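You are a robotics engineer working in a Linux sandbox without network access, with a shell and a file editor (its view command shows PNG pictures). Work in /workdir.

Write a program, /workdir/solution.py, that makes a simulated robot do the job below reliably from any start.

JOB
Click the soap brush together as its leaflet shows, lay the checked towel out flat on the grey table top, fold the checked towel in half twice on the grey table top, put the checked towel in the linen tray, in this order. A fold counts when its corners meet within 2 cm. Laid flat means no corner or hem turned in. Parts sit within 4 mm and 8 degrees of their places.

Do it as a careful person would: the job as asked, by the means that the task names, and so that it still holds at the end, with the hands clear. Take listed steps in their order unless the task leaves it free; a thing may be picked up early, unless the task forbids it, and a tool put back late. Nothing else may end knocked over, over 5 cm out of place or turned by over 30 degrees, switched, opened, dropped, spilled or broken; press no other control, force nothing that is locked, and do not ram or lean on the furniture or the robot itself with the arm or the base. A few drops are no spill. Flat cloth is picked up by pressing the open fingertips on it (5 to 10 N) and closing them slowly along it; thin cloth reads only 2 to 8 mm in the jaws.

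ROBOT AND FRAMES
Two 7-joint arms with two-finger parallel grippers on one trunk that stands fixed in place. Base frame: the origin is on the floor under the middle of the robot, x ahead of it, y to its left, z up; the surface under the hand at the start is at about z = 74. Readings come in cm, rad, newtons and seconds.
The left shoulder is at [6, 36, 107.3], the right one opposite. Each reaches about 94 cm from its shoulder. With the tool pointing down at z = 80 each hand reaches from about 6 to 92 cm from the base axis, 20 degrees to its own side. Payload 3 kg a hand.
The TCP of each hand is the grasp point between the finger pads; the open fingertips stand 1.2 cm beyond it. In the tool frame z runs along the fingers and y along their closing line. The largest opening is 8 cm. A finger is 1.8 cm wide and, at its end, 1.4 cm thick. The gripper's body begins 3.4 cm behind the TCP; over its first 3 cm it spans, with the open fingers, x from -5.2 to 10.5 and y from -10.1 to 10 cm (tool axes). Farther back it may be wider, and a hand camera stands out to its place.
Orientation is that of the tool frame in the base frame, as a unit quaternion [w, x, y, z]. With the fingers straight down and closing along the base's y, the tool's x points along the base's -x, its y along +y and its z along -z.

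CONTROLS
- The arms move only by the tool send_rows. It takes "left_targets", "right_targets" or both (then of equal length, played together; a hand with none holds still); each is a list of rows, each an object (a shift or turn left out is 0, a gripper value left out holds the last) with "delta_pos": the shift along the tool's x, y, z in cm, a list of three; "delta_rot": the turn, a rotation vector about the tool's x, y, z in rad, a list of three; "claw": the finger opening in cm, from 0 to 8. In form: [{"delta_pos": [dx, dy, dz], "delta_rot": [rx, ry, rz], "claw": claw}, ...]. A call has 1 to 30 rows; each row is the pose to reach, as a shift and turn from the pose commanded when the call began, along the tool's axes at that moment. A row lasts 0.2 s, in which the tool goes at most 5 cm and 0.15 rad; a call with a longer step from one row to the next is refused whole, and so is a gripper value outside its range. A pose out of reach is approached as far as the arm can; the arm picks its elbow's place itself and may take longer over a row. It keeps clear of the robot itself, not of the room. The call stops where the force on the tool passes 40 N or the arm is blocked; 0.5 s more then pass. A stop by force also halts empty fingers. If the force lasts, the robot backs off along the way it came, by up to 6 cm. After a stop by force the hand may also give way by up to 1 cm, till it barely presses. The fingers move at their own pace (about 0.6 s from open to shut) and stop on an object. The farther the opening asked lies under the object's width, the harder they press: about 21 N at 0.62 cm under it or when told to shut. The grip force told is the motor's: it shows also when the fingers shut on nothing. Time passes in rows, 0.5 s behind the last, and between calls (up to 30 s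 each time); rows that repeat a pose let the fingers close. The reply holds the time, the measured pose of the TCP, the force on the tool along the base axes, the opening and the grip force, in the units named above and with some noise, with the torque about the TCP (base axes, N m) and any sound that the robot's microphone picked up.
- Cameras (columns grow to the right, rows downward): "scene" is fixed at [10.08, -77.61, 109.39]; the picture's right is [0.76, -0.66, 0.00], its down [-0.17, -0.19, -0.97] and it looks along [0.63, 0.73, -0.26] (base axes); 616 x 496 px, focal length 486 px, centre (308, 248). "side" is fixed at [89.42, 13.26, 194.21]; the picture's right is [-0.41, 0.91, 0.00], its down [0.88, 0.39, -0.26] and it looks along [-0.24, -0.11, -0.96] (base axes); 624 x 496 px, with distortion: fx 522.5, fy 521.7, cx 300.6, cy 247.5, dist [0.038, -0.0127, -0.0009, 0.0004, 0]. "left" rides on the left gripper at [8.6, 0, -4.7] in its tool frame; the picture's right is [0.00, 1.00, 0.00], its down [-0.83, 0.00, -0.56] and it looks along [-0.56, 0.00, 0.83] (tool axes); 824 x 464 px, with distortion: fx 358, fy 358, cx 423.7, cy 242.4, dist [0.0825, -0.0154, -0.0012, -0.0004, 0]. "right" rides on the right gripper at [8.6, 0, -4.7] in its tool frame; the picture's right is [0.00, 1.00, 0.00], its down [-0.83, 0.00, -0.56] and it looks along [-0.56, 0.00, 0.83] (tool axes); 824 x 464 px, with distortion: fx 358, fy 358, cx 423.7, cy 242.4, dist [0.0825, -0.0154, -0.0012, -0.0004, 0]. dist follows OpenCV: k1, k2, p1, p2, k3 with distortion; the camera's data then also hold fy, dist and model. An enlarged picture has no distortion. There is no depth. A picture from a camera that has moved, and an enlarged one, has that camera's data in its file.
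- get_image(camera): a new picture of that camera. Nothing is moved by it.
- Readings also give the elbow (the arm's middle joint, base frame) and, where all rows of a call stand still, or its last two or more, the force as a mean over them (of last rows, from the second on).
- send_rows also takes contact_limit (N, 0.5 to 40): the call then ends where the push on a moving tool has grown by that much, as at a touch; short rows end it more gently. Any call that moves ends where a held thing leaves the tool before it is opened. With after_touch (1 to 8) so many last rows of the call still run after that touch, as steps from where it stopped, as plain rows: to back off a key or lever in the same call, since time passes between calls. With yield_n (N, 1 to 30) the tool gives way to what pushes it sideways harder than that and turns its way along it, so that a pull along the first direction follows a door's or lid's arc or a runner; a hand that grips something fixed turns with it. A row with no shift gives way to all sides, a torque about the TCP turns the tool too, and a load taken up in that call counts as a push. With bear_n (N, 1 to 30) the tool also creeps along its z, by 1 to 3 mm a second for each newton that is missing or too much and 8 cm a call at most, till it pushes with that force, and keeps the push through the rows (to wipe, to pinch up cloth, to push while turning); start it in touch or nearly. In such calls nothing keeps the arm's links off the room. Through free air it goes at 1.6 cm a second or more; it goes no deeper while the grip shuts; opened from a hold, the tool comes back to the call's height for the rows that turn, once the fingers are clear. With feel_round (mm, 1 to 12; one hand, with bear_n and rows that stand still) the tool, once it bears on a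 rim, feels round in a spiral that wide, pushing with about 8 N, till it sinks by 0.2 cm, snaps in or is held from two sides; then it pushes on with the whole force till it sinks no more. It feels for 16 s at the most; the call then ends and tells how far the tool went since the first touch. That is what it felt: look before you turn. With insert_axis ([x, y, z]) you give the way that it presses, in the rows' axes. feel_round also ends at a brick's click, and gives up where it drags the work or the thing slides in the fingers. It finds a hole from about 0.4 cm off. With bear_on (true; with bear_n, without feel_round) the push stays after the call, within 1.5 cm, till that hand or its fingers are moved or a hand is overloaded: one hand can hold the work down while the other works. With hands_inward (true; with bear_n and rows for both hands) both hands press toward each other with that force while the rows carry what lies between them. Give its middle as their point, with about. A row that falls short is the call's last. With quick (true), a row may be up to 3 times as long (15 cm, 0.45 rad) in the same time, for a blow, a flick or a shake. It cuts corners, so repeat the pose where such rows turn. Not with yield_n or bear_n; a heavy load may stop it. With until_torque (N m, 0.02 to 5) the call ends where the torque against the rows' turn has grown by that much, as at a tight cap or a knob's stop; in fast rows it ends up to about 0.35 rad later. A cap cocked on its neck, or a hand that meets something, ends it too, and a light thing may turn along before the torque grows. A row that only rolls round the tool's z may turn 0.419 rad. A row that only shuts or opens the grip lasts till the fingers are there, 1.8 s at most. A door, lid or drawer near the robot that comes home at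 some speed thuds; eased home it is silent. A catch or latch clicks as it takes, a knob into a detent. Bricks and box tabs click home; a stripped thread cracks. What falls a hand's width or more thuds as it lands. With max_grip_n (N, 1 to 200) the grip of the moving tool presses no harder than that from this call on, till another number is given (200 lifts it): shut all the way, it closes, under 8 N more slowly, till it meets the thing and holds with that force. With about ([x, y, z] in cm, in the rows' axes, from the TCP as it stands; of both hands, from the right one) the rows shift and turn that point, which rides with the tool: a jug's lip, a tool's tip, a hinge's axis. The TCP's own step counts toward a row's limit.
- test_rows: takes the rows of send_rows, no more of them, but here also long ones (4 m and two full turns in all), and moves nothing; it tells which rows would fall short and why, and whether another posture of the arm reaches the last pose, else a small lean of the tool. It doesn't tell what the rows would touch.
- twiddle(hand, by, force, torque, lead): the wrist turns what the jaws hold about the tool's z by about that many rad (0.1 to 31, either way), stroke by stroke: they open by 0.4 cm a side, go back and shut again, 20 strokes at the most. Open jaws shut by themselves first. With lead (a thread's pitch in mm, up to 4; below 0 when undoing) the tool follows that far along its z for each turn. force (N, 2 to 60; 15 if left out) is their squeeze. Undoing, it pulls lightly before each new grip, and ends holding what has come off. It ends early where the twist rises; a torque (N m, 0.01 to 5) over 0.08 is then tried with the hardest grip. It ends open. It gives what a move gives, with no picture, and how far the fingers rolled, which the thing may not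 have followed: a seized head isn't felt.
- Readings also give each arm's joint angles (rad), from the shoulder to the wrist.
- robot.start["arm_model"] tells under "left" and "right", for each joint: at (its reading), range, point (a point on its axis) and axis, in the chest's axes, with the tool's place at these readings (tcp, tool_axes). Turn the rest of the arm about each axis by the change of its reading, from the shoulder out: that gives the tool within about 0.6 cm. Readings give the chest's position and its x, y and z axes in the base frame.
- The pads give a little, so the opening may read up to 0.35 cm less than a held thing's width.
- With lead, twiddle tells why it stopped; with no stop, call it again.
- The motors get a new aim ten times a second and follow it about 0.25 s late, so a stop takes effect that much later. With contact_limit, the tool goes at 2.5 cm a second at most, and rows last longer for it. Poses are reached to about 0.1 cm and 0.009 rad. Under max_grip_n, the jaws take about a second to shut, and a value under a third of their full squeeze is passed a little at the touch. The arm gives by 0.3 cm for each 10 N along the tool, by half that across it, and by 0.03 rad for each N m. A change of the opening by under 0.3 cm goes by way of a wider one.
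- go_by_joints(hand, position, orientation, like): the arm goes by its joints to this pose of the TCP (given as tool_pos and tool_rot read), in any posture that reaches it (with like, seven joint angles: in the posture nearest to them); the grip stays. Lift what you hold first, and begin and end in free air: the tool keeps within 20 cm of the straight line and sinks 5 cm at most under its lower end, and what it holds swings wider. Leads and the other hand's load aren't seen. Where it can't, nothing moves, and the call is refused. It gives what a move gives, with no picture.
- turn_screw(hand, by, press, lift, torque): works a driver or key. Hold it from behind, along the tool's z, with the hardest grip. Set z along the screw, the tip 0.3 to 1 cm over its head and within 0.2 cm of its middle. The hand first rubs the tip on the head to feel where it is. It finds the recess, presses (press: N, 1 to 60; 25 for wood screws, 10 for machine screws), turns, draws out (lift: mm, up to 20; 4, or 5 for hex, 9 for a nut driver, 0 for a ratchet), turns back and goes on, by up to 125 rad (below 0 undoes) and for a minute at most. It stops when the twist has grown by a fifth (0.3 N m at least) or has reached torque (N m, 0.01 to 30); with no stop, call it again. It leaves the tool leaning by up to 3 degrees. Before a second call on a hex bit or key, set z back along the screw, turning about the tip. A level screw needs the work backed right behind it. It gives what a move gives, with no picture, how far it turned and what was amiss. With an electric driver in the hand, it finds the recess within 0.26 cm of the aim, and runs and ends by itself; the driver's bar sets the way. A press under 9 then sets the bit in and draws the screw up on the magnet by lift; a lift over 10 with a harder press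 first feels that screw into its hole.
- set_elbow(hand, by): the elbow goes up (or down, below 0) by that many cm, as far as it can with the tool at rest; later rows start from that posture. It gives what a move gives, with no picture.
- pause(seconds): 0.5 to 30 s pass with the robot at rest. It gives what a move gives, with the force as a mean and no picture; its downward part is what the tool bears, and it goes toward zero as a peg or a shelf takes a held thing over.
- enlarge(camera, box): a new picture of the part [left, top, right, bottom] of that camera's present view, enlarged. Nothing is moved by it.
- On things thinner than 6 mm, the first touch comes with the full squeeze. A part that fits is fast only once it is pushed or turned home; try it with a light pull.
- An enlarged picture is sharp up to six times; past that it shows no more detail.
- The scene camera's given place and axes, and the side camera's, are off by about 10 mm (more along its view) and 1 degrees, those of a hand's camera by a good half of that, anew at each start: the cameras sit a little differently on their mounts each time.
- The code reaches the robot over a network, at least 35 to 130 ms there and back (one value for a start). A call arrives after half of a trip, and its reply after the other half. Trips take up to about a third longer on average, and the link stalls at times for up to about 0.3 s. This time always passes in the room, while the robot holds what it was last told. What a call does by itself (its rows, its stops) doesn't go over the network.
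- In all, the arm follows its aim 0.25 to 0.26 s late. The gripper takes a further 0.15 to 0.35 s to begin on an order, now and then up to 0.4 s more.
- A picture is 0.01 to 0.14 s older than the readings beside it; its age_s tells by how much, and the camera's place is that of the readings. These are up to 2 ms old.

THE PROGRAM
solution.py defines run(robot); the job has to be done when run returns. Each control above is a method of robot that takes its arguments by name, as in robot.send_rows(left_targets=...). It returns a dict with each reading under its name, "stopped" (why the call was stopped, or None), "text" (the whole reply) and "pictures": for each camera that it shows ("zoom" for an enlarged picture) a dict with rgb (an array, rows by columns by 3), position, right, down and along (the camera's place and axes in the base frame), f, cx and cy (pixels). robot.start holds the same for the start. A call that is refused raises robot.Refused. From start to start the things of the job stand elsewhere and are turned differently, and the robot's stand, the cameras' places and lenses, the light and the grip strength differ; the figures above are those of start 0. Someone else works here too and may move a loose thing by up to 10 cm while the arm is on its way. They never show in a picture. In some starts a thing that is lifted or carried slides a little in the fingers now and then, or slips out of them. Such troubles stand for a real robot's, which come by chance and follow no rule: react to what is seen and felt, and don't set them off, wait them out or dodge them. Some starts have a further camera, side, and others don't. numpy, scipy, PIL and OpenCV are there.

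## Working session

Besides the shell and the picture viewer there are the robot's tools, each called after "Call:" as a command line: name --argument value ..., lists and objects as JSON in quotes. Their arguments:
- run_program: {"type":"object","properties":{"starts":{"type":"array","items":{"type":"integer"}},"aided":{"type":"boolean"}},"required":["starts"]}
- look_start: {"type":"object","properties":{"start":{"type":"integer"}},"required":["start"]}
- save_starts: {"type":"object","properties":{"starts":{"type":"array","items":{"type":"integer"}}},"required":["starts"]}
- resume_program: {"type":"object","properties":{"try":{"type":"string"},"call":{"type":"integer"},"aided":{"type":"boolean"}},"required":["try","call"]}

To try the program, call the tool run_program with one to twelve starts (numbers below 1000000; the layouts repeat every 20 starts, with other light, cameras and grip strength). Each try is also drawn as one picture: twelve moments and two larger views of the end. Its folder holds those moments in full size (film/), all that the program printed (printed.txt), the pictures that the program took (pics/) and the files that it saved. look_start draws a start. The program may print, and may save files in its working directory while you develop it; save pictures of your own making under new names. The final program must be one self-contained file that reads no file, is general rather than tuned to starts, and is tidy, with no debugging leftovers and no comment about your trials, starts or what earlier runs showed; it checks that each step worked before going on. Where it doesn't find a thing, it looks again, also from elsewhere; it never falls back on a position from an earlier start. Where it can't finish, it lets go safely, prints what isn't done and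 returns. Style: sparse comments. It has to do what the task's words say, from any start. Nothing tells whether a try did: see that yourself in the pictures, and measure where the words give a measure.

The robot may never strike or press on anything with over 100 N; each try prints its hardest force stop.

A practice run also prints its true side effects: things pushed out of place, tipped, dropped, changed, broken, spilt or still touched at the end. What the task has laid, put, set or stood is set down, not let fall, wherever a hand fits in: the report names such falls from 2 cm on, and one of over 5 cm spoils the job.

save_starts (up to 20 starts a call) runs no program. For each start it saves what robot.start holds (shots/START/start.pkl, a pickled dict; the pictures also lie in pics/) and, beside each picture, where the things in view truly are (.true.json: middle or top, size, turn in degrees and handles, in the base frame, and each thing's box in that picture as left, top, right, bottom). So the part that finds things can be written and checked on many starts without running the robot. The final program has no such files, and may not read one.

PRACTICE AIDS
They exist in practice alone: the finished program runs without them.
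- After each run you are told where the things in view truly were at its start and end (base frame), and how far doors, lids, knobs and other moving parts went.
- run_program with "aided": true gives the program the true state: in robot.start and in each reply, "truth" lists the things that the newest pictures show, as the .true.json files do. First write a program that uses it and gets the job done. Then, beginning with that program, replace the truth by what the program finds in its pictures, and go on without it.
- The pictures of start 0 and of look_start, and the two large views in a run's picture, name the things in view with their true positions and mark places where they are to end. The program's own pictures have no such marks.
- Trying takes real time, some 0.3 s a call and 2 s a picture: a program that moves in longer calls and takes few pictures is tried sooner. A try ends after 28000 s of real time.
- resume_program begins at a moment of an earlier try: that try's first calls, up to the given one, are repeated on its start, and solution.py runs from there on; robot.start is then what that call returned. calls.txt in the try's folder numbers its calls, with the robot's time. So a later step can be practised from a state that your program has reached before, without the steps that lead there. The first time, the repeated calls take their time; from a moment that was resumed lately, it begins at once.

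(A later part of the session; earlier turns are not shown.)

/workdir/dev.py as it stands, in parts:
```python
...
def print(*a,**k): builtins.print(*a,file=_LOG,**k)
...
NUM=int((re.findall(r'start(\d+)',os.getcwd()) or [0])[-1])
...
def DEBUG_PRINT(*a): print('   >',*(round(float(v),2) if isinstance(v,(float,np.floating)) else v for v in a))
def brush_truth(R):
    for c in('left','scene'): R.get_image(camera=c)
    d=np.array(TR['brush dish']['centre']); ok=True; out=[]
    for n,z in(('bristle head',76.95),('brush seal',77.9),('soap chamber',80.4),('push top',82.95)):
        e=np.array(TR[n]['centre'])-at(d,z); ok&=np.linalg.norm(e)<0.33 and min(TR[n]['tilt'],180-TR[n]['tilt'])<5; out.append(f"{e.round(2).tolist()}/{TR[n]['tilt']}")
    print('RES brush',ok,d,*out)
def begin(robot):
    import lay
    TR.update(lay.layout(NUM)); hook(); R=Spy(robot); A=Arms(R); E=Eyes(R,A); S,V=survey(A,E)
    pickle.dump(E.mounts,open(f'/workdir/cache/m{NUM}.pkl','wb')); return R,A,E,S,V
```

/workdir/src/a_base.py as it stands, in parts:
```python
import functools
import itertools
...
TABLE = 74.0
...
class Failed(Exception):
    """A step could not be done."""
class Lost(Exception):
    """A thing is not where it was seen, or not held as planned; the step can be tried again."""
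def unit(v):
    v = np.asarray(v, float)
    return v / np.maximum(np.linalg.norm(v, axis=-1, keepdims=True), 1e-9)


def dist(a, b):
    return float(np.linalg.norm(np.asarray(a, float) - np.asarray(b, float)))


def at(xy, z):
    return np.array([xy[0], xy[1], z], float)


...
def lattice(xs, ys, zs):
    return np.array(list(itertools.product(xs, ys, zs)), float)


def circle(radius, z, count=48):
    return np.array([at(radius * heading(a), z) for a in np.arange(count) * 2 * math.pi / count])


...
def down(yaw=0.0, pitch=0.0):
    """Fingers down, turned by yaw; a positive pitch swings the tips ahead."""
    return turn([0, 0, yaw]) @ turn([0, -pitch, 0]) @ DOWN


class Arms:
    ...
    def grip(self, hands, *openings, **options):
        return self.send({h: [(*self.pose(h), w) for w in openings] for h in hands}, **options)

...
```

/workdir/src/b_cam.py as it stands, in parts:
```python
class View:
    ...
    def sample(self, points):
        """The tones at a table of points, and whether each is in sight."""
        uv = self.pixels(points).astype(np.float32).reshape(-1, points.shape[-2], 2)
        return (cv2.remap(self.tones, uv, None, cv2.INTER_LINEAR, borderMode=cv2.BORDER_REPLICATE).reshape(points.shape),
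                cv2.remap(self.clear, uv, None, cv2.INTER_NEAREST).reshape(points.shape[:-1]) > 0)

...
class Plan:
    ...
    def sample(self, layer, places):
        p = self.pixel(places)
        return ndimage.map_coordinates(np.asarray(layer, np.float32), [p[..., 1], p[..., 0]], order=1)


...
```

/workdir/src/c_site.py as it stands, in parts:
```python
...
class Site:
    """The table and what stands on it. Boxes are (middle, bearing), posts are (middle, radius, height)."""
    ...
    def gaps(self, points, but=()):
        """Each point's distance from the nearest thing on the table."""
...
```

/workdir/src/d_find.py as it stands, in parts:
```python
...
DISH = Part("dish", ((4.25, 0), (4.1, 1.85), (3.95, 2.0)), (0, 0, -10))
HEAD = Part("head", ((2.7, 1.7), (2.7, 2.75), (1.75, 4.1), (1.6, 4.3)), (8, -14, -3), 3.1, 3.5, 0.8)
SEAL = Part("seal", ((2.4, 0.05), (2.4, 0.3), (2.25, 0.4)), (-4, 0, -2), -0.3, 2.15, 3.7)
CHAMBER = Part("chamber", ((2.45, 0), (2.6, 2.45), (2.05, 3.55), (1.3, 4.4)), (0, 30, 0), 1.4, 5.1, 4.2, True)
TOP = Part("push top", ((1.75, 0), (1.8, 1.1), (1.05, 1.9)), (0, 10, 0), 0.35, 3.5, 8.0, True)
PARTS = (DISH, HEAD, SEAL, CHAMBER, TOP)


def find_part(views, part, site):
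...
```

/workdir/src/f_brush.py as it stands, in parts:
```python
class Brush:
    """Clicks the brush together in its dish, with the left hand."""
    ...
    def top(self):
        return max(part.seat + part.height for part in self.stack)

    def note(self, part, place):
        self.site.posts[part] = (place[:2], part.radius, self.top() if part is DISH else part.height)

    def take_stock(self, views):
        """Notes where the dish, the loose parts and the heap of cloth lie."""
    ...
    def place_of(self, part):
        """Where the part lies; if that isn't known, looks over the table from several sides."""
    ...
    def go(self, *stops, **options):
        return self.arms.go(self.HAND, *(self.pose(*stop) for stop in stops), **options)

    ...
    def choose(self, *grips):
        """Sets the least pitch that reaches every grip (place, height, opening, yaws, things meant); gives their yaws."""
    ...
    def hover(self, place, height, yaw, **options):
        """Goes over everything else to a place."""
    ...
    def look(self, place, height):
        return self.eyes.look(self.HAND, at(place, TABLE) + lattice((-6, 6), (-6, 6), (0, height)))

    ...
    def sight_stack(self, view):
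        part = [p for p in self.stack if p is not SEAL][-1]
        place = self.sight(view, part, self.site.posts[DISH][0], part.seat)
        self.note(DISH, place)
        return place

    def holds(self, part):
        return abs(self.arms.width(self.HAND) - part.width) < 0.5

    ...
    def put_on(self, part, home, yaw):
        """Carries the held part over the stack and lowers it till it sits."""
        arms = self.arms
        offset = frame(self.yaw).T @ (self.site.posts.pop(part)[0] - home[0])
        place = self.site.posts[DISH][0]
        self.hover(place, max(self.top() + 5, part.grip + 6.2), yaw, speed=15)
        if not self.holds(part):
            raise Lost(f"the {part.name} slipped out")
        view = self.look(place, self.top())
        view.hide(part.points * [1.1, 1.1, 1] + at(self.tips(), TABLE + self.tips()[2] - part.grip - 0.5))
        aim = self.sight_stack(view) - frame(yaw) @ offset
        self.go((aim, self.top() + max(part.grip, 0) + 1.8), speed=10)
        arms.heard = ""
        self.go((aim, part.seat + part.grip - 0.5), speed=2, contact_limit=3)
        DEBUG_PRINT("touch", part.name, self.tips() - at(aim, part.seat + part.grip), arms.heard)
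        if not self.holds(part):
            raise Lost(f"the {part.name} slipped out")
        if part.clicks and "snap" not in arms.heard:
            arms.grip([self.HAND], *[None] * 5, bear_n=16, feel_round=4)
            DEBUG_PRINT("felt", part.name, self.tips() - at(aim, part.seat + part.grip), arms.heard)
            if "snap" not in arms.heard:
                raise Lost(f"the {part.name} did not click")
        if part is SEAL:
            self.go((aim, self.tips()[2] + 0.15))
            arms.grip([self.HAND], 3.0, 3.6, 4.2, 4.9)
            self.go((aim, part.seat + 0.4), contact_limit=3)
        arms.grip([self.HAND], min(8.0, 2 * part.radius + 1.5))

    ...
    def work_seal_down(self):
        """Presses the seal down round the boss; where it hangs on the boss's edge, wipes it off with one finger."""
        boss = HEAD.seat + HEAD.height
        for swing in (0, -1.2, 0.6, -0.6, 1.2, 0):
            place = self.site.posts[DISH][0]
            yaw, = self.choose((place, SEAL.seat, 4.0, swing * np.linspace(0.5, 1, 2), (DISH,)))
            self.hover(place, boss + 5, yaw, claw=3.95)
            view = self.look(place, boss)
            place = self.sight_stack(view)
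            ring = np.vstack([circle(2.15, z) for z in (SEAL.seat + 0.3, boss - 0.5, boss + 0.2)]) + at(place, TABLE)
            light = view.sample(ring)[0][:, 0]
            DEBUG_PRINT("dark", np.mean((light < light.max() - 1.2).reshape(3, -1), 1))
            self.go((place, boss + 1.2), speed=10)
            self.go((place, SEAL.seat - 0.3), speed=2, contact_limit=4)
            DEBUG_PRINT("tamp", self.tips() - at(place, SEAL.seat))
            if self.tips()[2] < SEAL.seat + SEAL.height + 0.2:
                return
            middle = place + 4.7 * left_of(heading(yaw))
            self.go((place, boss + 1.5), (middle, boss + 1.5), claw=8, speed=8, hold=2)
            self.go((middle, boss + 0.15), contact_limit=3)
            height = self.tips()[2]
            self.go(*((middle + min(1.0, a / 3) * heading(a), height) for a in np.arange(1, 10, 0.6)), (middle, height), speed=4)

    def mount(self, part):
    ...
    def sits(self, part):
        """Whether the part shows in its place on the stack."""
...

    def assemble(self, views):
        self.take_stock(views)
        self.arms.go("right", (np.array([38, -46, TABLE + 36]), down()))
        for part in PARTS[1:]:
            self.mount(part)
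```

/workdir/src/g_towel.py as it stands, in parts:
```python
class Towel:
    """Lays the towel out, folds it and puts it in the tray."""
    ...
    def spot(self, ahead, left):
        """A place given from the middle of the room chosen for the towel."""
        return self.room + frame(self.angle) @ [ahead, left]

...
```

Call:
resume_program --try "024_start9" --call 81 --aided true

```text
start 9: the program ran to its end; ended at 134 s after 33 calls; force stops 0; side effects: none; picture: runs/027_start9/film.png
truly, at the start (base frame, cm): brush dish middle [69.4, 16.3, 75.0], turned -177.0 degrees; bristle head middle [49.9, 16.4, 76.1], turned -153.0 degrees; brush seal middle [69.3, 36.1, 74.9], turned -78.0 degrees; soap chamber middle [52.7, 44.7, 76.2], turned 112.0 degrees; push top middle [70.3, 43.9, 74.9], turned 4.0 degrees; checked towel middle [61.4, -4.0, 75.8], its own corners [[50.8, 1.8, 74.1], [61.3, 1.5, 74.1], [64.9, 2.1, 74.1], [58.9, -11.8, 76.1]], 23% lying open; grey table top top [72.7, 0.2, 74.0], turned -90.0 degrees; linen tray top [71.8, -31.1, 74.6], turned -83.0 degrees; ring rest middle [69.3, 36.1, 74.3], turned -78.0 degrees; linen tray middle [71.8, -31.1, 75.4], turned -83.0 degrees
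truly, at the end (base frame, cm): brush dish middle [69.5, 16.3, 75.0], turned -177.0 degrees; bristle head middle [69.6, 16.3, 76.9], turned -153.0 degrees; brush seal middle [69.7, 16.3, 77.9], turned -88.0 degrees; soap chamber middle [69.6, 16.3, 80.4], turned 112.0 degrees; push top middle [69.6, 16.3, 82.9], turned 38.0 degrees; checked towel middle [61.4, -4.0, 75.8], its own corners [[50.8, 1.8, 74.1], [61.3, 1.5, 74.1], [64.9, 2.1, 74.1], [58.9, -11.8, 76.1]], 23% lying open; grey table top top [72.7, 0.2, 74.0], turned -90.0 degrees; linen tray top [71.8, -31.1, 74.6], turned -83.0 degrees; soap brush leaflet middle [88.7, 21.3, 87.3], turned -94.0 degrees; ring rest middle [69.4, 35.7, 74.3], turned -78.0 degrees
```

```bash
cd /workdir && grep -hE "RES|lift|free|heard|Error|F\[.*,(9|1[0-9])\]" runs/026_*/log.txt runs/027_*/log.txt | cut -c1-150
```

```text
RES brush True [85.5 29.4 75. ] [-0.2, 0.1, -0.05]/0 [-0.2, 0.1, 0.0]/0 [-0.2, 0.1, -0.1]/0 [-0.2, 0.1, -0.05]/0
[6|120.7] free l:[85.2, 29.45, 87.22] w5.75 g0.0 F[ 0.07 -0.11  0.  ] 
11 [10|124.3] lift l:[85.3,29.5,84.5] w3.48 g34 F[0,-1,-1]
12 [12|126.9] wait<lift l:[85.3,29.5,84.5] w3.48 g33 F[-1,0,-1] r:[37.9,-46.2,110.2] w8.03 g0 F[0,0,-1]
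[12|126.9] lift l:[85.27, 29.47, 84.54] w3.48 g33.3 F[-0.01  0.05 -0.5 ] 
RES brush False [85.5 29.4 75. ] [-0.2, 0.1, -0.05]/0 [-0.2, 0.1, 0.0]/0 [-0.3, 0.1, 0.9]/0 [-0.3, 0.1, 0.85]/0
16 [16|128.7] lift l:[85.2,29.5,83.8] w3.48 g33 F[1,0,1] touch
17 [19|131.0]  l:[85.4,29.5,83.6] w3.48 g33 F[-1,0,10]
19 [21|132.1] lift l:[85.1,29.5,83.9] w3.48 g32 F[0,0,-1]
20 [24|134.7] wait<lift l:[85.1,29.5,83.9] w3.48 g33 F[0,0,0] r:[37.9,-46.2,110.2] w8.03 g0 F[1,0,0]
[24|134.7] lift l:[85.14, 29.52, 83.9] w3.48 g33.4 F[ 0.11 -0.23 -0.7 ] 
RES brush False [85.3 29.4 75. ] [-0.2, 0.1, 0.05]/0 [-0.2, 0.1, 0.0]/0 [-0.2, 0.1, 0.2]/0 [-0.2, 0.1, 0.25]/0
24 [27|136.2] lift l:[85.3,29.5,83.7] w3.48 g33 F[0,1,0] touch
25 [30|138.4]  l:[85.4,29.5,83.6] w3.48 g33 F[-1,0,13]
27 [33|139.5] lift l:[85.1,29.5,83.6] w3.48 g33 F[0,0,1]
28 [36|142.1] wait<lift l:[85.1,29.5,83.6] w3.48 g33 F[0,0,1] r:[37.9,-46.2,110.2] w8.03 g0 F[0,0,0]
[36|142.1] lift l:[85.1, 29.5, 83.64] w3.48 g33.2 F[ 0.   -0.29  0.09] 
RES brush True [85.3 29.4 75. ] [-0.2, 0.1, -0.05]/0 [-0.3, 0.1, 0.0]/0 [-0.3, 0.1, 0.0]/0 [-0.3, 0.1, -0.05]/0
32 [40|143.5] lift l:[85.2,29.5,83.6] w3.48 g33 F[-1,0,-1] touch
[43|149.9] free l:[85.17, 29.47, 87.25] w7.39 g0.2 F[ 0.06 -0.01 -0.08] 
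38 [46|152.9]  l:[85.4,29.5,81.0] w5.12 g33 F[0,0,0] heard: snap
40 [48|154.1] lift l:[85.2,29.5,81.7] w5.12 g32 F[0,1,-1]
41 [50|156.7] wait<lift l:[85.2,29.5,81.8] w5.12 g33 F[1,0,-1] r:[37.9,-46.2,110.2] w8.03 g0 F[0,-1,0]
[50|156.7] lift l:[85.2, 29.54, 81.75] w5.12 g33.0 F[ 0.02  0.11 -0.97] 
RES brush False [85.2 29.5 75. ] [-0.3, 0.1, 0.75]/1 [-0.3, 0.1, 0.8]/1 [-0.3, 0.1, 0.8]/1 [-0.3, 0.1, 0.75]/1
45 [55|158.6] lift l:[85.3,29.4,81.0] w5.12 g33 F[0,0,0] touch
46 [57|160.8]  l:[85.3,29.4,80.9] w5.12 g33 F[-1,-1,11]
48 [59|162.1] lift l:[85.1,29.6,81.1] w5.12 g33 F[0,-1,-1]
49 [62|164.7] wait<lift l:[85.1,29.6,81.2] w5.12 g33 F[0,0,-1] r:[37.9,-46.2,110.2] w8.03 g0 F[0,0,1]
[62|164.7] lift l:[85.09, 29.56, 81.15] w5.12 g33.3 F[ 0.12 -0.13 -0.87] 
RES brush True [85.  29.5 75. ] [-0.2, 0.1, 0.15]/0 [-0.2, 0.1, 0.2]/0 [-0.2, 0.1, 0.2]/0 [-0.2, 0.1, 0.15]/0
53 [65|166.1] lift l:[85.2,29.5,81.0] w5.12 g33 F[0,0,0] touch
54 [68|168.3]  l:[85.3,29.5,80.9] w5.12 g33 F[-4,0,13]
56 [70|169.4] lift l:[85.2,29.6,80.9] w5.12 g33 F[1,-1,1]
57 [73|172.0] wait<lift l:[85.2,29.6,80.9] w5.12 g32 F[0,0,0] r:[37.9,-46.2,110.2] w8.03 g0 F[0,0,0]
[73|172.0] lift l:[85.18, 29.56, 80.93] w5.12 g32.0 F[ 0.18 -0.19  0.54] 
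RES brush True [85.  29.5 75. ] [-0.1, 0.1, 0.05]/0 [-0.2, 0.1, 0.0]/0 [-0.1, 0.1, 0.0]/0 [-0.1, 0.1, -0.05]/0
61 [77|173.5] lift l:[85.2,29.5,80.9] w5.12 g33 F[0,0,0] touch
RES brush True [85.  29.5 75. ] [-0.1, 0.0, -0.05]/0 [-0.1, 0.1, 0.0]/0 [-0.1, 0.0, 0.0]/0 [-0.1, 0.0, -0.05]/0
RES brush True [69.5 16.3 75. ] [0.1, 0.0, -0.05]/0 [0.2, 0.0, 0.0]/0 [0.1, 0.0, 0.0]/0 [0.1, 0.0, -0.05]/0
[74|108.2] free l:[69.54, 16.26, 87.23] w5.83 g0.0 F[ 0.06 -0.11 -0.1 ] 
11 [78|112.1] lift l:[69.7,16.4,84.5] w3.45 g37 F[0,1,-1]
12 [80|114.7] wait<lift l:[69.7,16.4,84.5] w3.45 g37 F[0,0,-1] r:[38.1,-46.0,110.0] w8.01 g0 F[0,-1,0]
[80|114.7] lift l:[69.66, 16.37, 84.51] w3.45 g37.0 F[-0.26  0.03 -0.64] 
RES brush False [69.5 16.3 75. ] [0.2, 0.1, 0.95]/0 [0.2, 0.1, 1.0]/0 [0.2, 0.1, 0.9]/0 [0.2, 0.1, 0.85]/0
16 [84|116.6] lift l:[69.7,16.2,83.6] w3.45 g37 F[0,0,0] touch
[87|123.2] free l:[69.65, 16.32, 87.29] w7.36 g0.1 F[0.17 0.01 0.1 ] 
24 [91|127.1] lift l:[69.5,16.3,81.8] w5.13 g37 F[0,0,0]
25 [93|129.7] wait<lift l:[69.6,16.3,81.8] w5.13 g37 F[0,0,-2] r:[38.1,-46.0,110.0] w8.01 g0 F[-1,0,0]
[93|129.7] lift l:[69.56, 16.33, 81.81] w5.13 g37.2 F[ 0.04  0.   -0.75] 
RES brush False [69.5 16.3 75. ] [0.1, 0.0, 1.15]/0 [0.1, 0.0, 1.2]/0 [0.1, 0.0, 1.1]/0 [0.1, 0.0, 1.15]/0
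29 [97|131.7] lift l:[69.6,16.3,80.7] w5.13 g37 F[1,0,-1] touch
RES brush True [69.5 16.3 75. ] [0.1, 0.0, -0.05]/0 [0.2, 0.0, 0.0]/0 [0.1, 0.0, 0.0]/0 [0.1, 0.0, -0.05]/0
```

```bash
cd /workdir && python3 - <<'EOF'
import cv2,glob,numpy as np
ims=[]
for r in ('026_start6','027_start9'):
    for n in ('010','013'):
        f=glob.glob(f'runs/{r}/d/{n}_*.png')[0]; im=cv2.imread(f)[60:400,260:590]; ims.append(im)
cv2.imwrite('v/a.jpg',np.hstack(ims))
EOF
```

```text
(no output)
```

View /workdir/v/a.jpg

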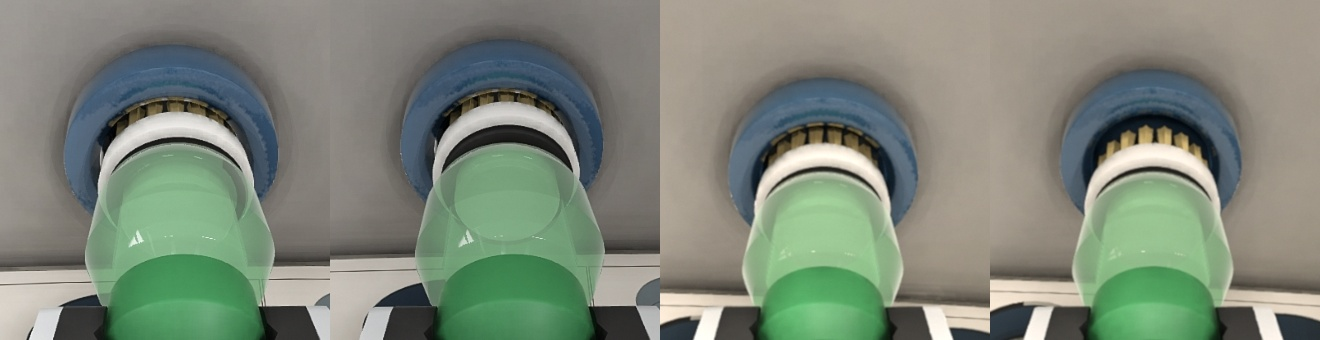

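```bash
cd /workdir && python3 - <<'EOF'
import re
s=open('src/f_brush.py').read()
s=s.replace("bear_n=16, feel_round=4","bear_n=11, feel_round=4")
s=s.replace('''            view = self.look(place, boss)
            place = self.sight_stack(view)
            ring = np.vstack([circle(2.15, z) for z in (SEAL.seat + 0.3, boss - 0.5, boss + 0.2)]) + at(place, TABLE)
            light = view.sample(ring)[0][:, 0]
            DEBUG_PRINT("dark", np.mean((light < light.max() - 1.2).reshape(3, -1), 1))
''','''            place = self.sight_stack(self.look(place, boss))
''')
s=s.replace("SEAL.seat + SEAL.height + 0.2:","SEAL.seat + SEAL.height + 0.32:")
s=s[:s.index("    def assemble(self")]+'''    def take_hold(self, part, *later):
        """Grips a part of the finished brush and presses it home; returns where the fingertips then are."""
        place, height, opening = self.place_of(DISH), max(part.seat + part.grip, self.top() - 3.7), 2 * part.radius + 2.2
        yaw = self.choose(*((p, height, opening, self.YAWS, (DISH,)) for p in (place, *later)))[0]
        self.hover(place, self.top() + 4, yaw, claw=opening)
        place = self.sight_stack(self.look(place, self.top()))
        self.go((place, self.top() + 0.8))
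        if not self.go((place, height), contact_limit=3):
            self.arms.grip([self.HAND], 0)
        if not self.holds(part):
            raise Lost("the brush was missed")
        tips = self.tips()
        self.go((tips, tips[2] - 0.25), speed=1, hold=1)
        return tips

    def let_go(self):
        self.arms.grip([self.HAND], 8)
        self.go((self.tips(), self.top() + 4))

    def way_aside(self, edge):
        """Two straight slides that take the dish well to the left of the given place."""
        site, start = self.site, at(self.place_of(DISH), TABLE)
        places = lattice(site.front + np.arange(5, 33, 1.5), site.left - np.arange(4.5, 44, 1.5), (TABLE,))
        least = min(DISH.radius + 0.8, site.gaps(start, (DISH,)) - 0.1)

        def open_to(end):
            return site.gaps(np.linspace(end, places, 16), (DISH,)).min(0) > least

        first = np.linalg.norm(places - start, axis=1)
        merit = np.minimum(places[:, 1] - edge[1], 17) - 0.1 * np.abs(places[:, 0] - edge[0]) - 0.05 * first
        reached = open_to(start)
        for goal in places[np.argsort(-merit)]:
            second = np.linalg.norm(places - goal, axis=1)
            usable = site.gaps(goal, (DISH,)) > DISH.radius + 1 and reached & open_to(goal) & (second > 2.5)
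            if np.any(usable):
                return places[usable][np.argmin((first + second)[usable]), :2], goal[:2]
        raise Failed("the brush can't be slid out of the towel's way")

    def slide_aside(self, edge):
        """Draws the dish along by the brush and sets the brush back in its middle."""
        via, goal = self.way_aside(edge)
        planned = self.site.posts[DISH][0]
        tips = self.take_hold(CHAMBER, via, goal)
        if dist(tips[:2], planned) > 1.5:
            raise Lost("the brush has been moved")
        middle = goal - DISH_PLAY * unit(goal - via)
        self.go(*((place, tips[2] + 0.55) for place in (tips, via, goal)), speed=7, hold=2)
        self.go((middle, tips[2] + 0.3), (middle, tips[2]), speed=1, hold=1)
        self.note(DISH, middle)
        if not self.holds(CHAMBER):
            raise Lost("the brush slipped out")

    def holds_together(self):
        """Lifts the brush a little by its top and looks whether the head comes along."""
        tips = self.take_hold(TOP)
        before, low = self.eyes.look(self.HAND), self.tips()
        self.go((tips, tips[2] + 1.1), speed=3, hold=1)
        after, lift = self.eyes.look(self.HAND), self.tips() - low
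        self.go((tips, tips[2]), speed=2, hold=1)
        side = np.vstack([circle(2.6, z) for z in np.arange(2.4, 4.3, 0.1)])
        side = side[side @ unit((before.eye - tips) * [1, 1, 0]) > 2] + at(tips, TABLE)
        rose, stayed = (np.abs(after.sample(side + shift)[0] - before.sample(side)[0]).mean() for shift in (lift, 0))
        DEBUG_PRINT("pull", rose, stayed, lift)
        return rose < stayed

    def assemble(self, views, edge):
        """Puts the brush together and leaves it to the left of the given place."""
        self.take_stock(views)
        self.arms.go("right", (np.array([38, -46, TABLE + 36]), down()))
        for part in PARTS[1:]:
            self.mount(part)
        for _ in range(5):
            fast = False
            with contextlib.suppress(Lost):
                self.slide_aside(edge)
                self.let_go()
                fast = self.holds_together()
            self.let_go()
            if fast and self.sits(TOP):
                self.site.posts = {DISH: self.site.posts[DISH]}
                return
        raise Failed("the brush does not hold together")
'''
open('src/f_brush.py','w').write(s)
s=open('src/a_base.py').read().replace("import functools","import contextlib\nimport functools"); open('src/a_base.py','w').write(s)
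s=open('src/d_find.py').read().replace("PARTS = (DISH, HEAD, SEAL, CHAMBER, TOP)\n","PARTS = (DISH, HEAD, SEAL, CHAMBER, TOP)\nDISH_PLAY = 0.35\n"); open('src/d_find.py','w').write(s)
EOF
cat >> dev.py <<'EOF'
def save_site(S):
    pickle.dump(dict(front=S.front,left=S.left,tray=S.tray,leaflet=S.leaflet,rest=S.rest,dish=S.posts.get(DISH)),open(f'/workdir/cache/site{NUM}.pkl','wb'))
def load_site():
    d=pickle.load(open(f'/workdir/cache/site{NUM}.pkl','rb')); S=Site(d['front'],d['left'],d['tray'],d['leaflet']); S.rest=d['rest']; S.posts={DISH:d['dish']}; return S
EOF
cat > solution.py <<'EOF'
exec(open('/workdir/dev.py').read())
@guarded
def run(robot):
    SHOW.clear(); R,A,E,S,V=begin(robot); B=Brush(A,E,S); T=Towel(A,E,S); print('RES edge',T.spot(0,LONG/2))
    f=B.slide_aside
    def g(e): brush_truth(R); f(e); brush_truth(R)
    B.slide_aside=g
    try: B.assemble(V,T.spot(0,LONG/2)); save_site(S)
    finally: brush_truth(R); print('RES calls',R.n)
EOF
```

```text
(no output)
```

Call:
run_program --starts '[1,2,3,5,7,8,10,11,12,13]' --aided true

```text
start 1: the program ran to its end; ended at 76 s after 62 calls; force stops 0; side effects: palm seal is still touched; picture: runs/028_start1/film.png
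truly, at the start (base frame, cm): brush dish middle [69.2, 8.1, 75.0], turned 172.0 degrees; bristle head middle [53.7, 17.1, 76.1], turned 58.0 degrees; brush seal middle [66.5, 25.2, 74.9], turned -61.0 degrees; soap chamber middle [55.8, 32.3, 76.2], turned 100.0 degrees; push top middle [77.5, 17.3, 74.9], turned -159.0 degrees; checked towel middle [64.2, -15.6, 75.9], its own corners [[57.5, -6.3, 74.1], [67.0, -11.5, 74.1], [70.7, -12.6, 74.1], [56.0, -28.0, 74.1]], 22% lying open; grey table top top [77.8, -9.8, 74.0], turned -90.0 degrees; linen tray top [71.9, -42.3, 74.6], turned -99.0 degrees; ring rest middle [66.5, 25.2, 74.3], turned -61.0 degrees
truly, at the end (base frame, cm): brush dish middle [69.2, 8.1, 75.0], turned 172.0 degrees; bristle head middle [69.2, 8.1, 76.9], turned 58.0 degrees; brush seal middle [67.2, 14.8, 111.8], turned -103.0 degrees; soap chamber middle [55.8, 32.3, 76.2], turned 100.0 degrees; push top middle [77.5, 17.3, 74.9], turned -159.0 degrees; checked towel middle [64.2, -15.6, 75.9], its own corners [[57.5, -6.3, 74.1], [67.0, -11.5, 74.1], [70.7, -12.6, 74.1], [56.0, -28.0, 74.1]], 22% lying open; grey table top top [77.8, -9.8, 74.0], turned -90.0 degrees; linen tray top [71.9, -42.3, 74.6], turned -99.0 degrees; ring rest middle [66.4, 25.4, 74.3], turned -61.0 degrees; soap brush leaflet middle [93.1, 1.0, 87.3], turned -93.0 degrees

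start 2: the program ran to its end; ended at 149 s after 126 calls; force stops 0; side effects: none; picture: runs/028_start2/film.png
truly, at the start (base frame, cm): brush dish middle [65.2, 19.0, 75.0], turned -92.0 degrees; bristle head middle [49.6, 15.4, 76.1], turned -178.0 degrees; brush seal middle [81.3, 17.8, 74.9], turned -103.0 degrees; soap chamber middle [58.8, 31.2, 76.2], turned 134.0 degrees; push top middle [61.4, 8.7, 74.9], turned -126.0 degrees; checked towel middle [67.7, -12.1, 75.8], its own corners [[58.0, -3.6, 74.1], [68.7, -5.6, 74.1], [69.9, -6.7, 74.2], [68.6, -23.1, 74.1]], 24% lying open; grey table top top [77.8, -9.8, 74.0], turned -90.0 degrees; linen tray top [72.2, -39.8, 74.6], turned -83.0 degrees; ring rest middle [81.3, 17.8, 74.3], turned -103.0 degrees; linen tray middle [72.2, -39.8, 75.4], turned -83.0 degrees
truly, at the end (base frame, cm): brush dish middle [65.6, 33.2, 75.0], turned -90.0 degrees; bristle head middle [65.6, 33.1, 76.9], turned -178.0 degrees; brush seal middle [65.6, 33.1, 77.9], turned -86.0 degrees; soap chamber middle [65.6, 33.1, 80.4], turned 146.0 degrees; push top middle [65.6, 33.1, 82.9], turned 176.0 degrees; checked towel middle [67.7, -12.1, 75.8], its own corners [[58.0, -3.6, 74.1], [68.7, -5.6, 74.1], [69.9, -6.7, 74.2], [68.6, -23.1, 74.1]], 24% lying open; grey table top top [77.8, -9.8, 74.0], turned -90.0 degrees; linen tray top [72.2, -39.8, 74.6], turned -83.0 degrees; ring rest middle [81.4, 17.8, 74.3], turned -103.0 degrees; soap brush leaflet middle [96.5, 6.0, 87.3], turned -90.0 degrees

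start 3: the program ran to its end; ended at 141 s after 118 calls; force stops 0; side effects: none; picture: runs/028_start3/film.png
truly, at the start (base frame, cm): brush dish middle [68.2, 29.2, 75.0], turned 172.0 degrees; bristle head middle [59.6, 41.7, 76.1], turned -32.0 degrees; brush seal middle [71.5, 46.1, 74.9], turned -111.0 degrees; soap chamber middle [47.5, 40.1, 76.2], turned -72.0 degrees; push top middle [52.8, 49.6, 74.9], turned -116.0 degrees; checked towel middle [66.0, 1.5, 76.1], its own corners [[64.7, 13.4, 74.1], [71.3, 5.0, 74.1], [73.6, 4.2, 74.1], [61.0, -8.5, 74.1]], 20% lying open; grey table top top [72.7, 5.2, 74.0], turned -90.0 degrees; linen tray top [66.1, -27.4, 74.6], turned -89.0 degrees; ring rest middle [71.5, 46.1, 74.3], turned -111.0 degrees; linen tray middle [66.1, -27.4, 75.4], turned -89.0 degrees; soap brush leaflet middle [92.1, 22.7, 87.3], turned -87.0 degrees
truly, at the end (base frame, cm): brush dish middle [60.5, 48.5, 75.0], turned 168.0 degrees; bristle head middle [60.3, 48.6, 76.9], turned -28.0 degrees; brush seal middle [60.3, 48.6, 77.9], turned -86.0 degrees; soap chamber middle [60.3, 48.6, 80.4], turned -73.0 degrees; push top middle [60.3, 48.6, 82.9], turned -117.0 degrees; checked towel middle [66.0, 1.5, 76.1], its own corners [[64.7, 13.4, 74.1], [71.3, 5.0, 74.1], [73.6, 4.2, 74.1], [61.0, -8.5, 74.1]], 20% lying open; grey table top top [72.7, 5.2, 74.0], turned -90.0 degrees; linen tray top [66.1, -27.4, 74.6], turned -89.0 degrees; ring rest middle [71.7, 46.6, 74.3], turned -110.0 degrees; soap brush leaflet middle [92.1, 22.7, 87.3], turned -87.0 degrees

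start 5: the program ran to its end; ended at 179 s after 149 calls; force stops 0; side effects: none; picture: runs/028_start5/film.png
truly, at the start (base frame, cm): brush dish middle [61.5, 17.7, 75.0], turned 159.0 degrees; bristle head middle [50.2, 21.5, 76.1], turned 52.0 degrees; brush seal middle [67.0, 28.6, 74.9], turned -81.0 degrees; soap chamber middle [55.0, 32.7, 76.2], turned 15.0 degrees; push top middle [47.0, 30.4, 74.9], turned 92.0 degrees; checked towel middle [62.7, -11.6, 75.9], its own corners [[57.5, -0.4, 74.1], [66.8, -5.5, 74.1], [69.7, -9.0, 75.5], [54.5, -26.4, 74.1]], 26% lying open; grey table top top [67.8, -9.8, 74.0], turned -90.0 degrees; linen tray top [59.5, -42.8, 74.6], turned -85.0 degrees; ring rest middle [67.0, 28.6, 74.3], turned -81.0 degrees; soap brush leaflet middle [85.5, 11.1, 87.3], turned -86.0 degrees; linen tray middle [59.5, -42.8, 75.4], turned -85.0 degrees
truly, at the end (base frame, cm): brush dish middle [55.8, 33.4, 75.0], turned 156.0 degrees; bristle head middle [55.8, 33.3, 76.9], turned 51.0 degrees; brush seal middle [55.8, 33.3, 77.9], turned -93.0 degrees; soap chamber middle [55.8, 33.3, 80.4], turned 32.0 degrees; push top middle [55.8, 33.3, 82.9], turned 94.0 degrees; checked towel middle [62.7, -11.6, 75.9], its own corners [[57.5, -0.4, 74.1], [66.8, -5.5, 74.1], [69.7, -9.0, 75.5], [54.5, -26.4, 74.1]], 26% lying open; grey table top top [67.8, -9.8, 74.0], turned -90.0 degrees; linen tray top [59.5, -42.8, 74.6], turned -85.0 degrees; ring rest middle [67.0, 28.6, 74.3], turned -81.0 degrees; soap brush leaflet middle [85.5, 11.1, 87.3], turned -86.0 degrees; linen tray middle [59.5, -42.8, 75.4], turned -85.0 degrees

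start 7: the program ran to its end; ended at 143 s after 118 calls; force stops 0; side effects: none; picture: runs/028_start7/film.png
truly, at the start (base frame, cm): brush dish middle [74.1, 18.8, 75.0], turned -115.0 degrees; bristle head middle [67.2, 31.6, 76.1], turned 54.0 degrees; brush seal middle [69.2, 41.2, 74.9], turned -70.0 degrees; soap chamber middle [56.0, 25.5, 76.2], turned 154.0 degrees; push top middle [46.1, 40.1, 74.9], turned -130.0 degrees; checked towel middle [67.2, -0.8, 75.9], its own corners [[64.6, 11.0, 74.1], [71.6, 3.0, 74.2], [73.4, 2.3, 74.1], [58.5, -7.0, 74.1]], 21% lying open; grey table top top [72.7, 0.2, 74.0], turned -90.0 degrees; linen tray top [62.2, -29.9, 74.6], turned -85.0 degrees; ring rest middle [69.2, 41.2, 74.3], turned -70.0 degrees; linen tray middle [62.2, -29.9, 75.4], turned -85.0 degrees
truly, at the end (base frame, cm): brush dish middle [59.3, 43.1, 75.0], turned -119.0 degrees; bristle head middle [59.3, 43.2, 76.9], turned 53.0 degrees; brush seal middle [59.2, 43.2, 77.9], turned -90.0 degrees; soap chamber middle [59.3, 43.2, 80.4], turned 153.0 degrees; push top middle [59.3, 43.2, 82.9], turned -131.0 degrees; checked towel middle [67.2, -0.8, 75.9], its own corners [[64.6, 11.0, 74.1], [71.6, 3.0, 74.2], [73.4, 2.3, 74.1], [58.5, -7.0, 74.1]], 21% lying open; grey table top top [72.7, 0.2, 74.0], turned -90.0 degrees; linen tray top [62.2, -29.9, 74.6], turned -85.0 degrees; ring rest middle [69.2, 41.3, 74.3], turned -70.0 degrees; soap brush leaflet middle [93.4, 20.2, 87.3], turned -90.0 degrees

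start 8: the program ran to its end; ended at 134 s after 114 calls; force stops 0; side effects: none; picture: runs/028_start8/film.png
truly, at the start (base frame, cm): brush dish middle [65.0, 16.3, 75.0], turned -173.0 degrees; bristle head middle [55.5, 31.2, 76.1], turned 173.0 degrees; brush seal middle [83.1, 37.0, 74.9], turned -96.0 degrees; soap chamber middle [71.4, 28.0, 76.2], turned -146.0 degrees; push top middle [53.7, 21.5, 74.9], turned -106.0 degrees; checked towel middle [58.3, -7.6, 75.9], its own corners [[54.9, 4.6, 74.1], [62.6, -3.0, 74.1], [63.2, -3.8, 76.8], [49.7, -16.5, 74.1]], 24% lying open; grey table top top [72.8, -4.8, 74.0], turned -90.0 degrees; linen tray top [64.3, -34.9, 74.6], turned -82.0 degrees; linen tray middle [64.3, -34.9, 75.4], turned -82.0 degrees; ring rest middle [83.1, 37.0, 74.3], turned -96.0 degrees; soap brush leaflet middle [89.8, 10.1, 87.3], turned -85.0 degrees
truly, at the end (base frame, cm): brush dish middle [60.6, 38.5, 75.0], turned -173.0 degrees; bristle head middle [60.4, 38.5, 76.9], turned 171.0 degrees; brush seal middle [60.4, 38.5, 77.9], turned -95.0 degrees; soap chamber middle [60.4, 38.5, 80.4], turned -169.0 degrees; push top middle [60.4, 38.5, 82.9], turned -106.0 degrees; checked towel middle [58.3, -7.6, 75.9], its own corners [[54.9, 4.6, 74.1], [62.6, -3.0, 74.1], [63.2, -3.8, 76.8], [49.7, -16.5, 74.1]], 24% lying open; grey table top top [72.8, -4.8, 74.0], turned -90.0 degrees; linen tray top [64.3, -34.9, 74.6], turned -82.0 degrees; ring rest middle [83.1, 37.0, 74.3], turned -96.0 degrees; soap brush leaflet middle [91.4, 9.5, 87.3], turned -89.0 degrees

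start 10: the program ran to its end; ended at 125 s after 113 calls; force stops 0; side effects: none; picture: runs/028_start10/film.png
truly, at the start (base frame, cm): brush dish middle [52.5, 22.1, 75.0], turned -77.0 degrees; bristle head middle [60.2, 7.0, 76.1], turned -24.0 degrees; brush seal middle [62.1, 33.2, 74.9], turned -78.0 degrees; soap chamber middle [38.2, 12.2, 76.2], turned 28.0 degrees; push top middle [34.7, 24.3, 74.9], turned 58.0 degrees; checked towel middle [55.9, -7.8, 76.0], its own corners [[52.2, 2.9, 74.1], [59.6, -4.5, 74.2], [62.4, -5.7, 74.1], [44.7, -15.4, 74.5]], 21% lying open; grey table top top [62.7, -9.8, 74.0], turned -90.0 degrees; linen tray top [53.2, -42.1, 74.6], turned -87.0 degrees; ring rest middle [62.1, 33.2, 74.3], turned -78.0 degrees; soap brush leaflet middle [79.9, 11.9, 87.3], turned -88.0 degrees; linen tray middle [53.2, -42.1, 75.4], turned -87.0 degrees
truly, at the end (base frame, cm): brush dish middle [50.7, 33.4, 75.0], turned -77.0 degrees; bristle head middle [50.7, 33.3, 76.9], turned -70.0 degrees; brush seal middle [50.6, 33.3, 77.9], turned -87.0 degrees; soap chamber middle [50.7, 33.3, 80.4], turned 29.0 degrees; push top middle [50.7, 33.3, 82.9], turned 58.0 degrees; checked towel middle [55.9, -7.8, 76.0], its own corners [[52.2, 2.9, 74.1], [59.6, -4.5, 74.2], [62.4, -5.7, 74.1], [44.7, -15.4, 74.5]], 21% lying open; grey table top top [62.7, -9.8, 74.0], turned -90.0 degrees; linen tray top [53.2, -42.1, 74.6], turned -87.0 degrees; ring rest middle [62.2, 32.8, 74.3], turned -78.0 degrees; soap brush leaflet middle [79.9, 11.9, 87.3], turned -88.0 degrees; linen tray middle [53.2, -42.1, 75.4], turned -87.0 degrees
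truly, parts that move: door lever turns from 0 (shut) to 40 (open) degrees: -0 at the start, -0 to -0 on the way, -0 at the end

start 11: the program ran to its end; ended at 86 s after 72 calls; force stops 0; side effects: none; picture: runs/028_start11/film.png
truly, at the start (base frame, cm): brush dish middle [62.4, 49.7, 75.0], turned 35.0 degrees; bristle head middle [50.2, 36.5, 76.1], turned -31.0 degrees; brush seal middle [81.9, 43.9, 74.9], turned -75.0 degrees; soap chamber middle [62.7, 24.0, 76.2], turned -55.0 degrees; push top middle [58.0, 32.4, 74.9], turned 65.0 degrees; checked towel middle [64.7, 3.2, 75.9], its own corners [[60.0, 15.0, 74.1], [68.7, 9.0, 74.1], [71.5, 7.4, 74.1], [55.9, -5.2, 74.1]], 22% lying open; grey table top top [77.7, 5.2, 74.0], turned -90.0 degrees; linen tray top [72.5, -24.0, 74.6], turned -93.0 degrees; linen tray middle [72.5, -24.0, 75.4], turned -93.0 degrees; soap brush leaflet middle [96.1, 14.8, 87.3], turned -89.0 degrees; ring rest middle [81.9, 43.9, 74.3], turned -75.0 degrees
truly, at the end (base frame, cm): brush dish middle [62.4, 49.7, 75.0], turned 35.0 degrees; bristle head middle [62.3, 49.8, 76.9], turned -30.0 degrees; brush seal middle [62.3, 50.3, 78.8], turned -87.0 degrees; soap chamber middle [62.7, 24.0, 76.2], turned -55.0 degrees; push top middle [58.0, 32.4, 74.9], turned 65.0 degrees; checked towel middle [64.7, 3.2, 75.9], its own corners [[60.0, 15.0, 74.1], [68.7, 9.0, 74.1], [71.5, 7.4, 74.1], [55.9, -5.2, 74.1]], 22% lying open; grey table top top [77.7, 5.2, 74.0], turned -90.0 degrees; linen tray top [72.5, -24.0, 74.6], turned -93.0 degrees; soap brush leaflet middle [96.1, 14.8, 87.3], turned -89.0 degrees; ring rest middle [81.8, 44.2, 74.3], turned -75.0 degrees

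start 12: the program ran to its end; ended at 153 s after 129 calls; force stops 0; side effects: none; picture: runs/028_start12/film.png
truly, at the start (base frame, cm): brush dish middle [61.7, 17.0, 75.0], turned -73.0 degrees; bristle head middle [41.1, 31.4, 76.1], turned 17.0 degrees; brush seal middle [61.0, 30.9, 74.9], turned -119.0 degrees; soap chamber middle [49.0, 22.4, 76.2], turned 15.0 degrees; push top middle [38.1, 16.8, 74.9], turned -37.0 degrees; checked towel middle [52.1, -12.5, 76.0], its own corners [[48.8, -0.5, 74.1], [56.5, -8.1, 74.1], [57.7, -10.4, 74.1], [43.0, -16.4, 76.5]], 22% lying open; grey table top top [62.8, -9.8, 74.0], turned -90.0 degrees; linen tray top [51.4, -40.0, 74.6], turned -82.0 degrees; linen tray middle [51.4, -40.0, 75.4], turned -82.0 degrees; ring rest middle [61.0, 30.9, 74.3], turned -119.0 degrees; soap brush leaflet middle [82.7, 6.7, 87.3], turned -90.0 degrees; door lever middle [97.2, 56.2, 102.1], turned to -0.0 degrees (shut 0.0, open 40.0)
truly, at the end (base frame, cm): brush dish middle [50.5, 33.3, 75.0], turned -75.0 degrees; bristle head middle [50.5, 33.1, 76.9], turned 18.0 degrees; brush seal middle [50.5, 33.1, 77.9], turned -90.0 degrees; soap chamber middle [50.5, 33.1, 80.4], turned 14.0 degrees; push top middle [50.5, 33.1, 82.9], turned -28.0 degrees; checked towel middle [52.1, -12.5, 76.0], its own corners [[48.8, -0.5, 74.1], [56.5, -8.1, 74.1], [57.7, -10.4, 74.1], [43.0, -16.4, 76.5]], 22% lying open; grey table top top [62.8, -9.8, 74.0], turned -90.0 degrees; linen tray top [51.4, -40.0, 74.6], turned -82.0 degrees; ring rest middle [60.8, 30.7, 74.3], turned -119.0 degrees; linen tray middle [51.4, -40.0, 75.4], turned -82.0 degrees; soap brush leaflet middle [82.7, 6.7, 87.3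], turned -90.0 degrees
truly, parts that move: door lever turns from 0 (shut) to 40 (open) degrees: -0 at the start, -0 to -0 on the way, -0 at the end

start 13: the program ran to its end; ended at 167 s after 127 calls; force stops 0; side effects: none; picture: runs/028_start13/film.png
truly, at the start (base frame, cm): brush dish middle [72.5, 10.5, 75.0], turned 166.0 degrees; bristle head middle [57.8, 26.5, 76.1], turned 105.0 degrees; brush seal middle [70.1, 29.9, 74.9], turned -86.0 degrees; soap chamber middle [55.2, 14.9, 76.2], turned 111.0 degrees; push top middle [72.6, 22.2, 74.9], turned -84.0 degrees; checked towel middle [66.5, -9.0, 75.9], its own corners [[59.8, 0.8, 74.1], [69.3, -4.4, 74.2], [73.1, -6.2, 74.8], [59.3, -23.0, 74.1]], 24% lying open; grey table top top [72.8, -9.8, 74.0], turned -90.0 degrees; linen tray top [72.3, -42.4, 74.6], turned -93.0 degrees; linen tray middle [72.3, -42.4, 75.4], turned -93.0 degrees; ring rest middle [70.1, 29.9, 74.3], turned -86.0 degrees
truly, at the end (base frame, cm): brush dish middle [60.4, 33.5, 75.0], turned 162.0 degrees; bristle head middle [60.2, 33.5, 76.9], turned 103.0 degrees; brush seal middle [60.3, 33.5, 77.9], turned -82.0 degrees; soap chamber middle [60.2, 33.5, 80.4], turned 110.0 degrees; push top middle [60.2, 33.5, 82.9], turned -3.0 degrees; checked towel middle [66.5, -9.0, 75.9], its own corners [[59.8, 0.8, 74.1], [69.3, -4.4, 74.2], [73.1, -6.2, 74.8], [59.3, -23.0, 74.1]], 24% lying open; grey table top top [72.8, -9.8, 74.0], turned -90.0 degrees; linen tray top [72.3, -42.4, 74.6], turned -93.0 degrees; ring rest middle [70.1, 30.1, 74.3], turned -86.0 degrees; soap brush leaflet middle [93.4, 10.2, 87.3], turned -90.0 degrees
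```

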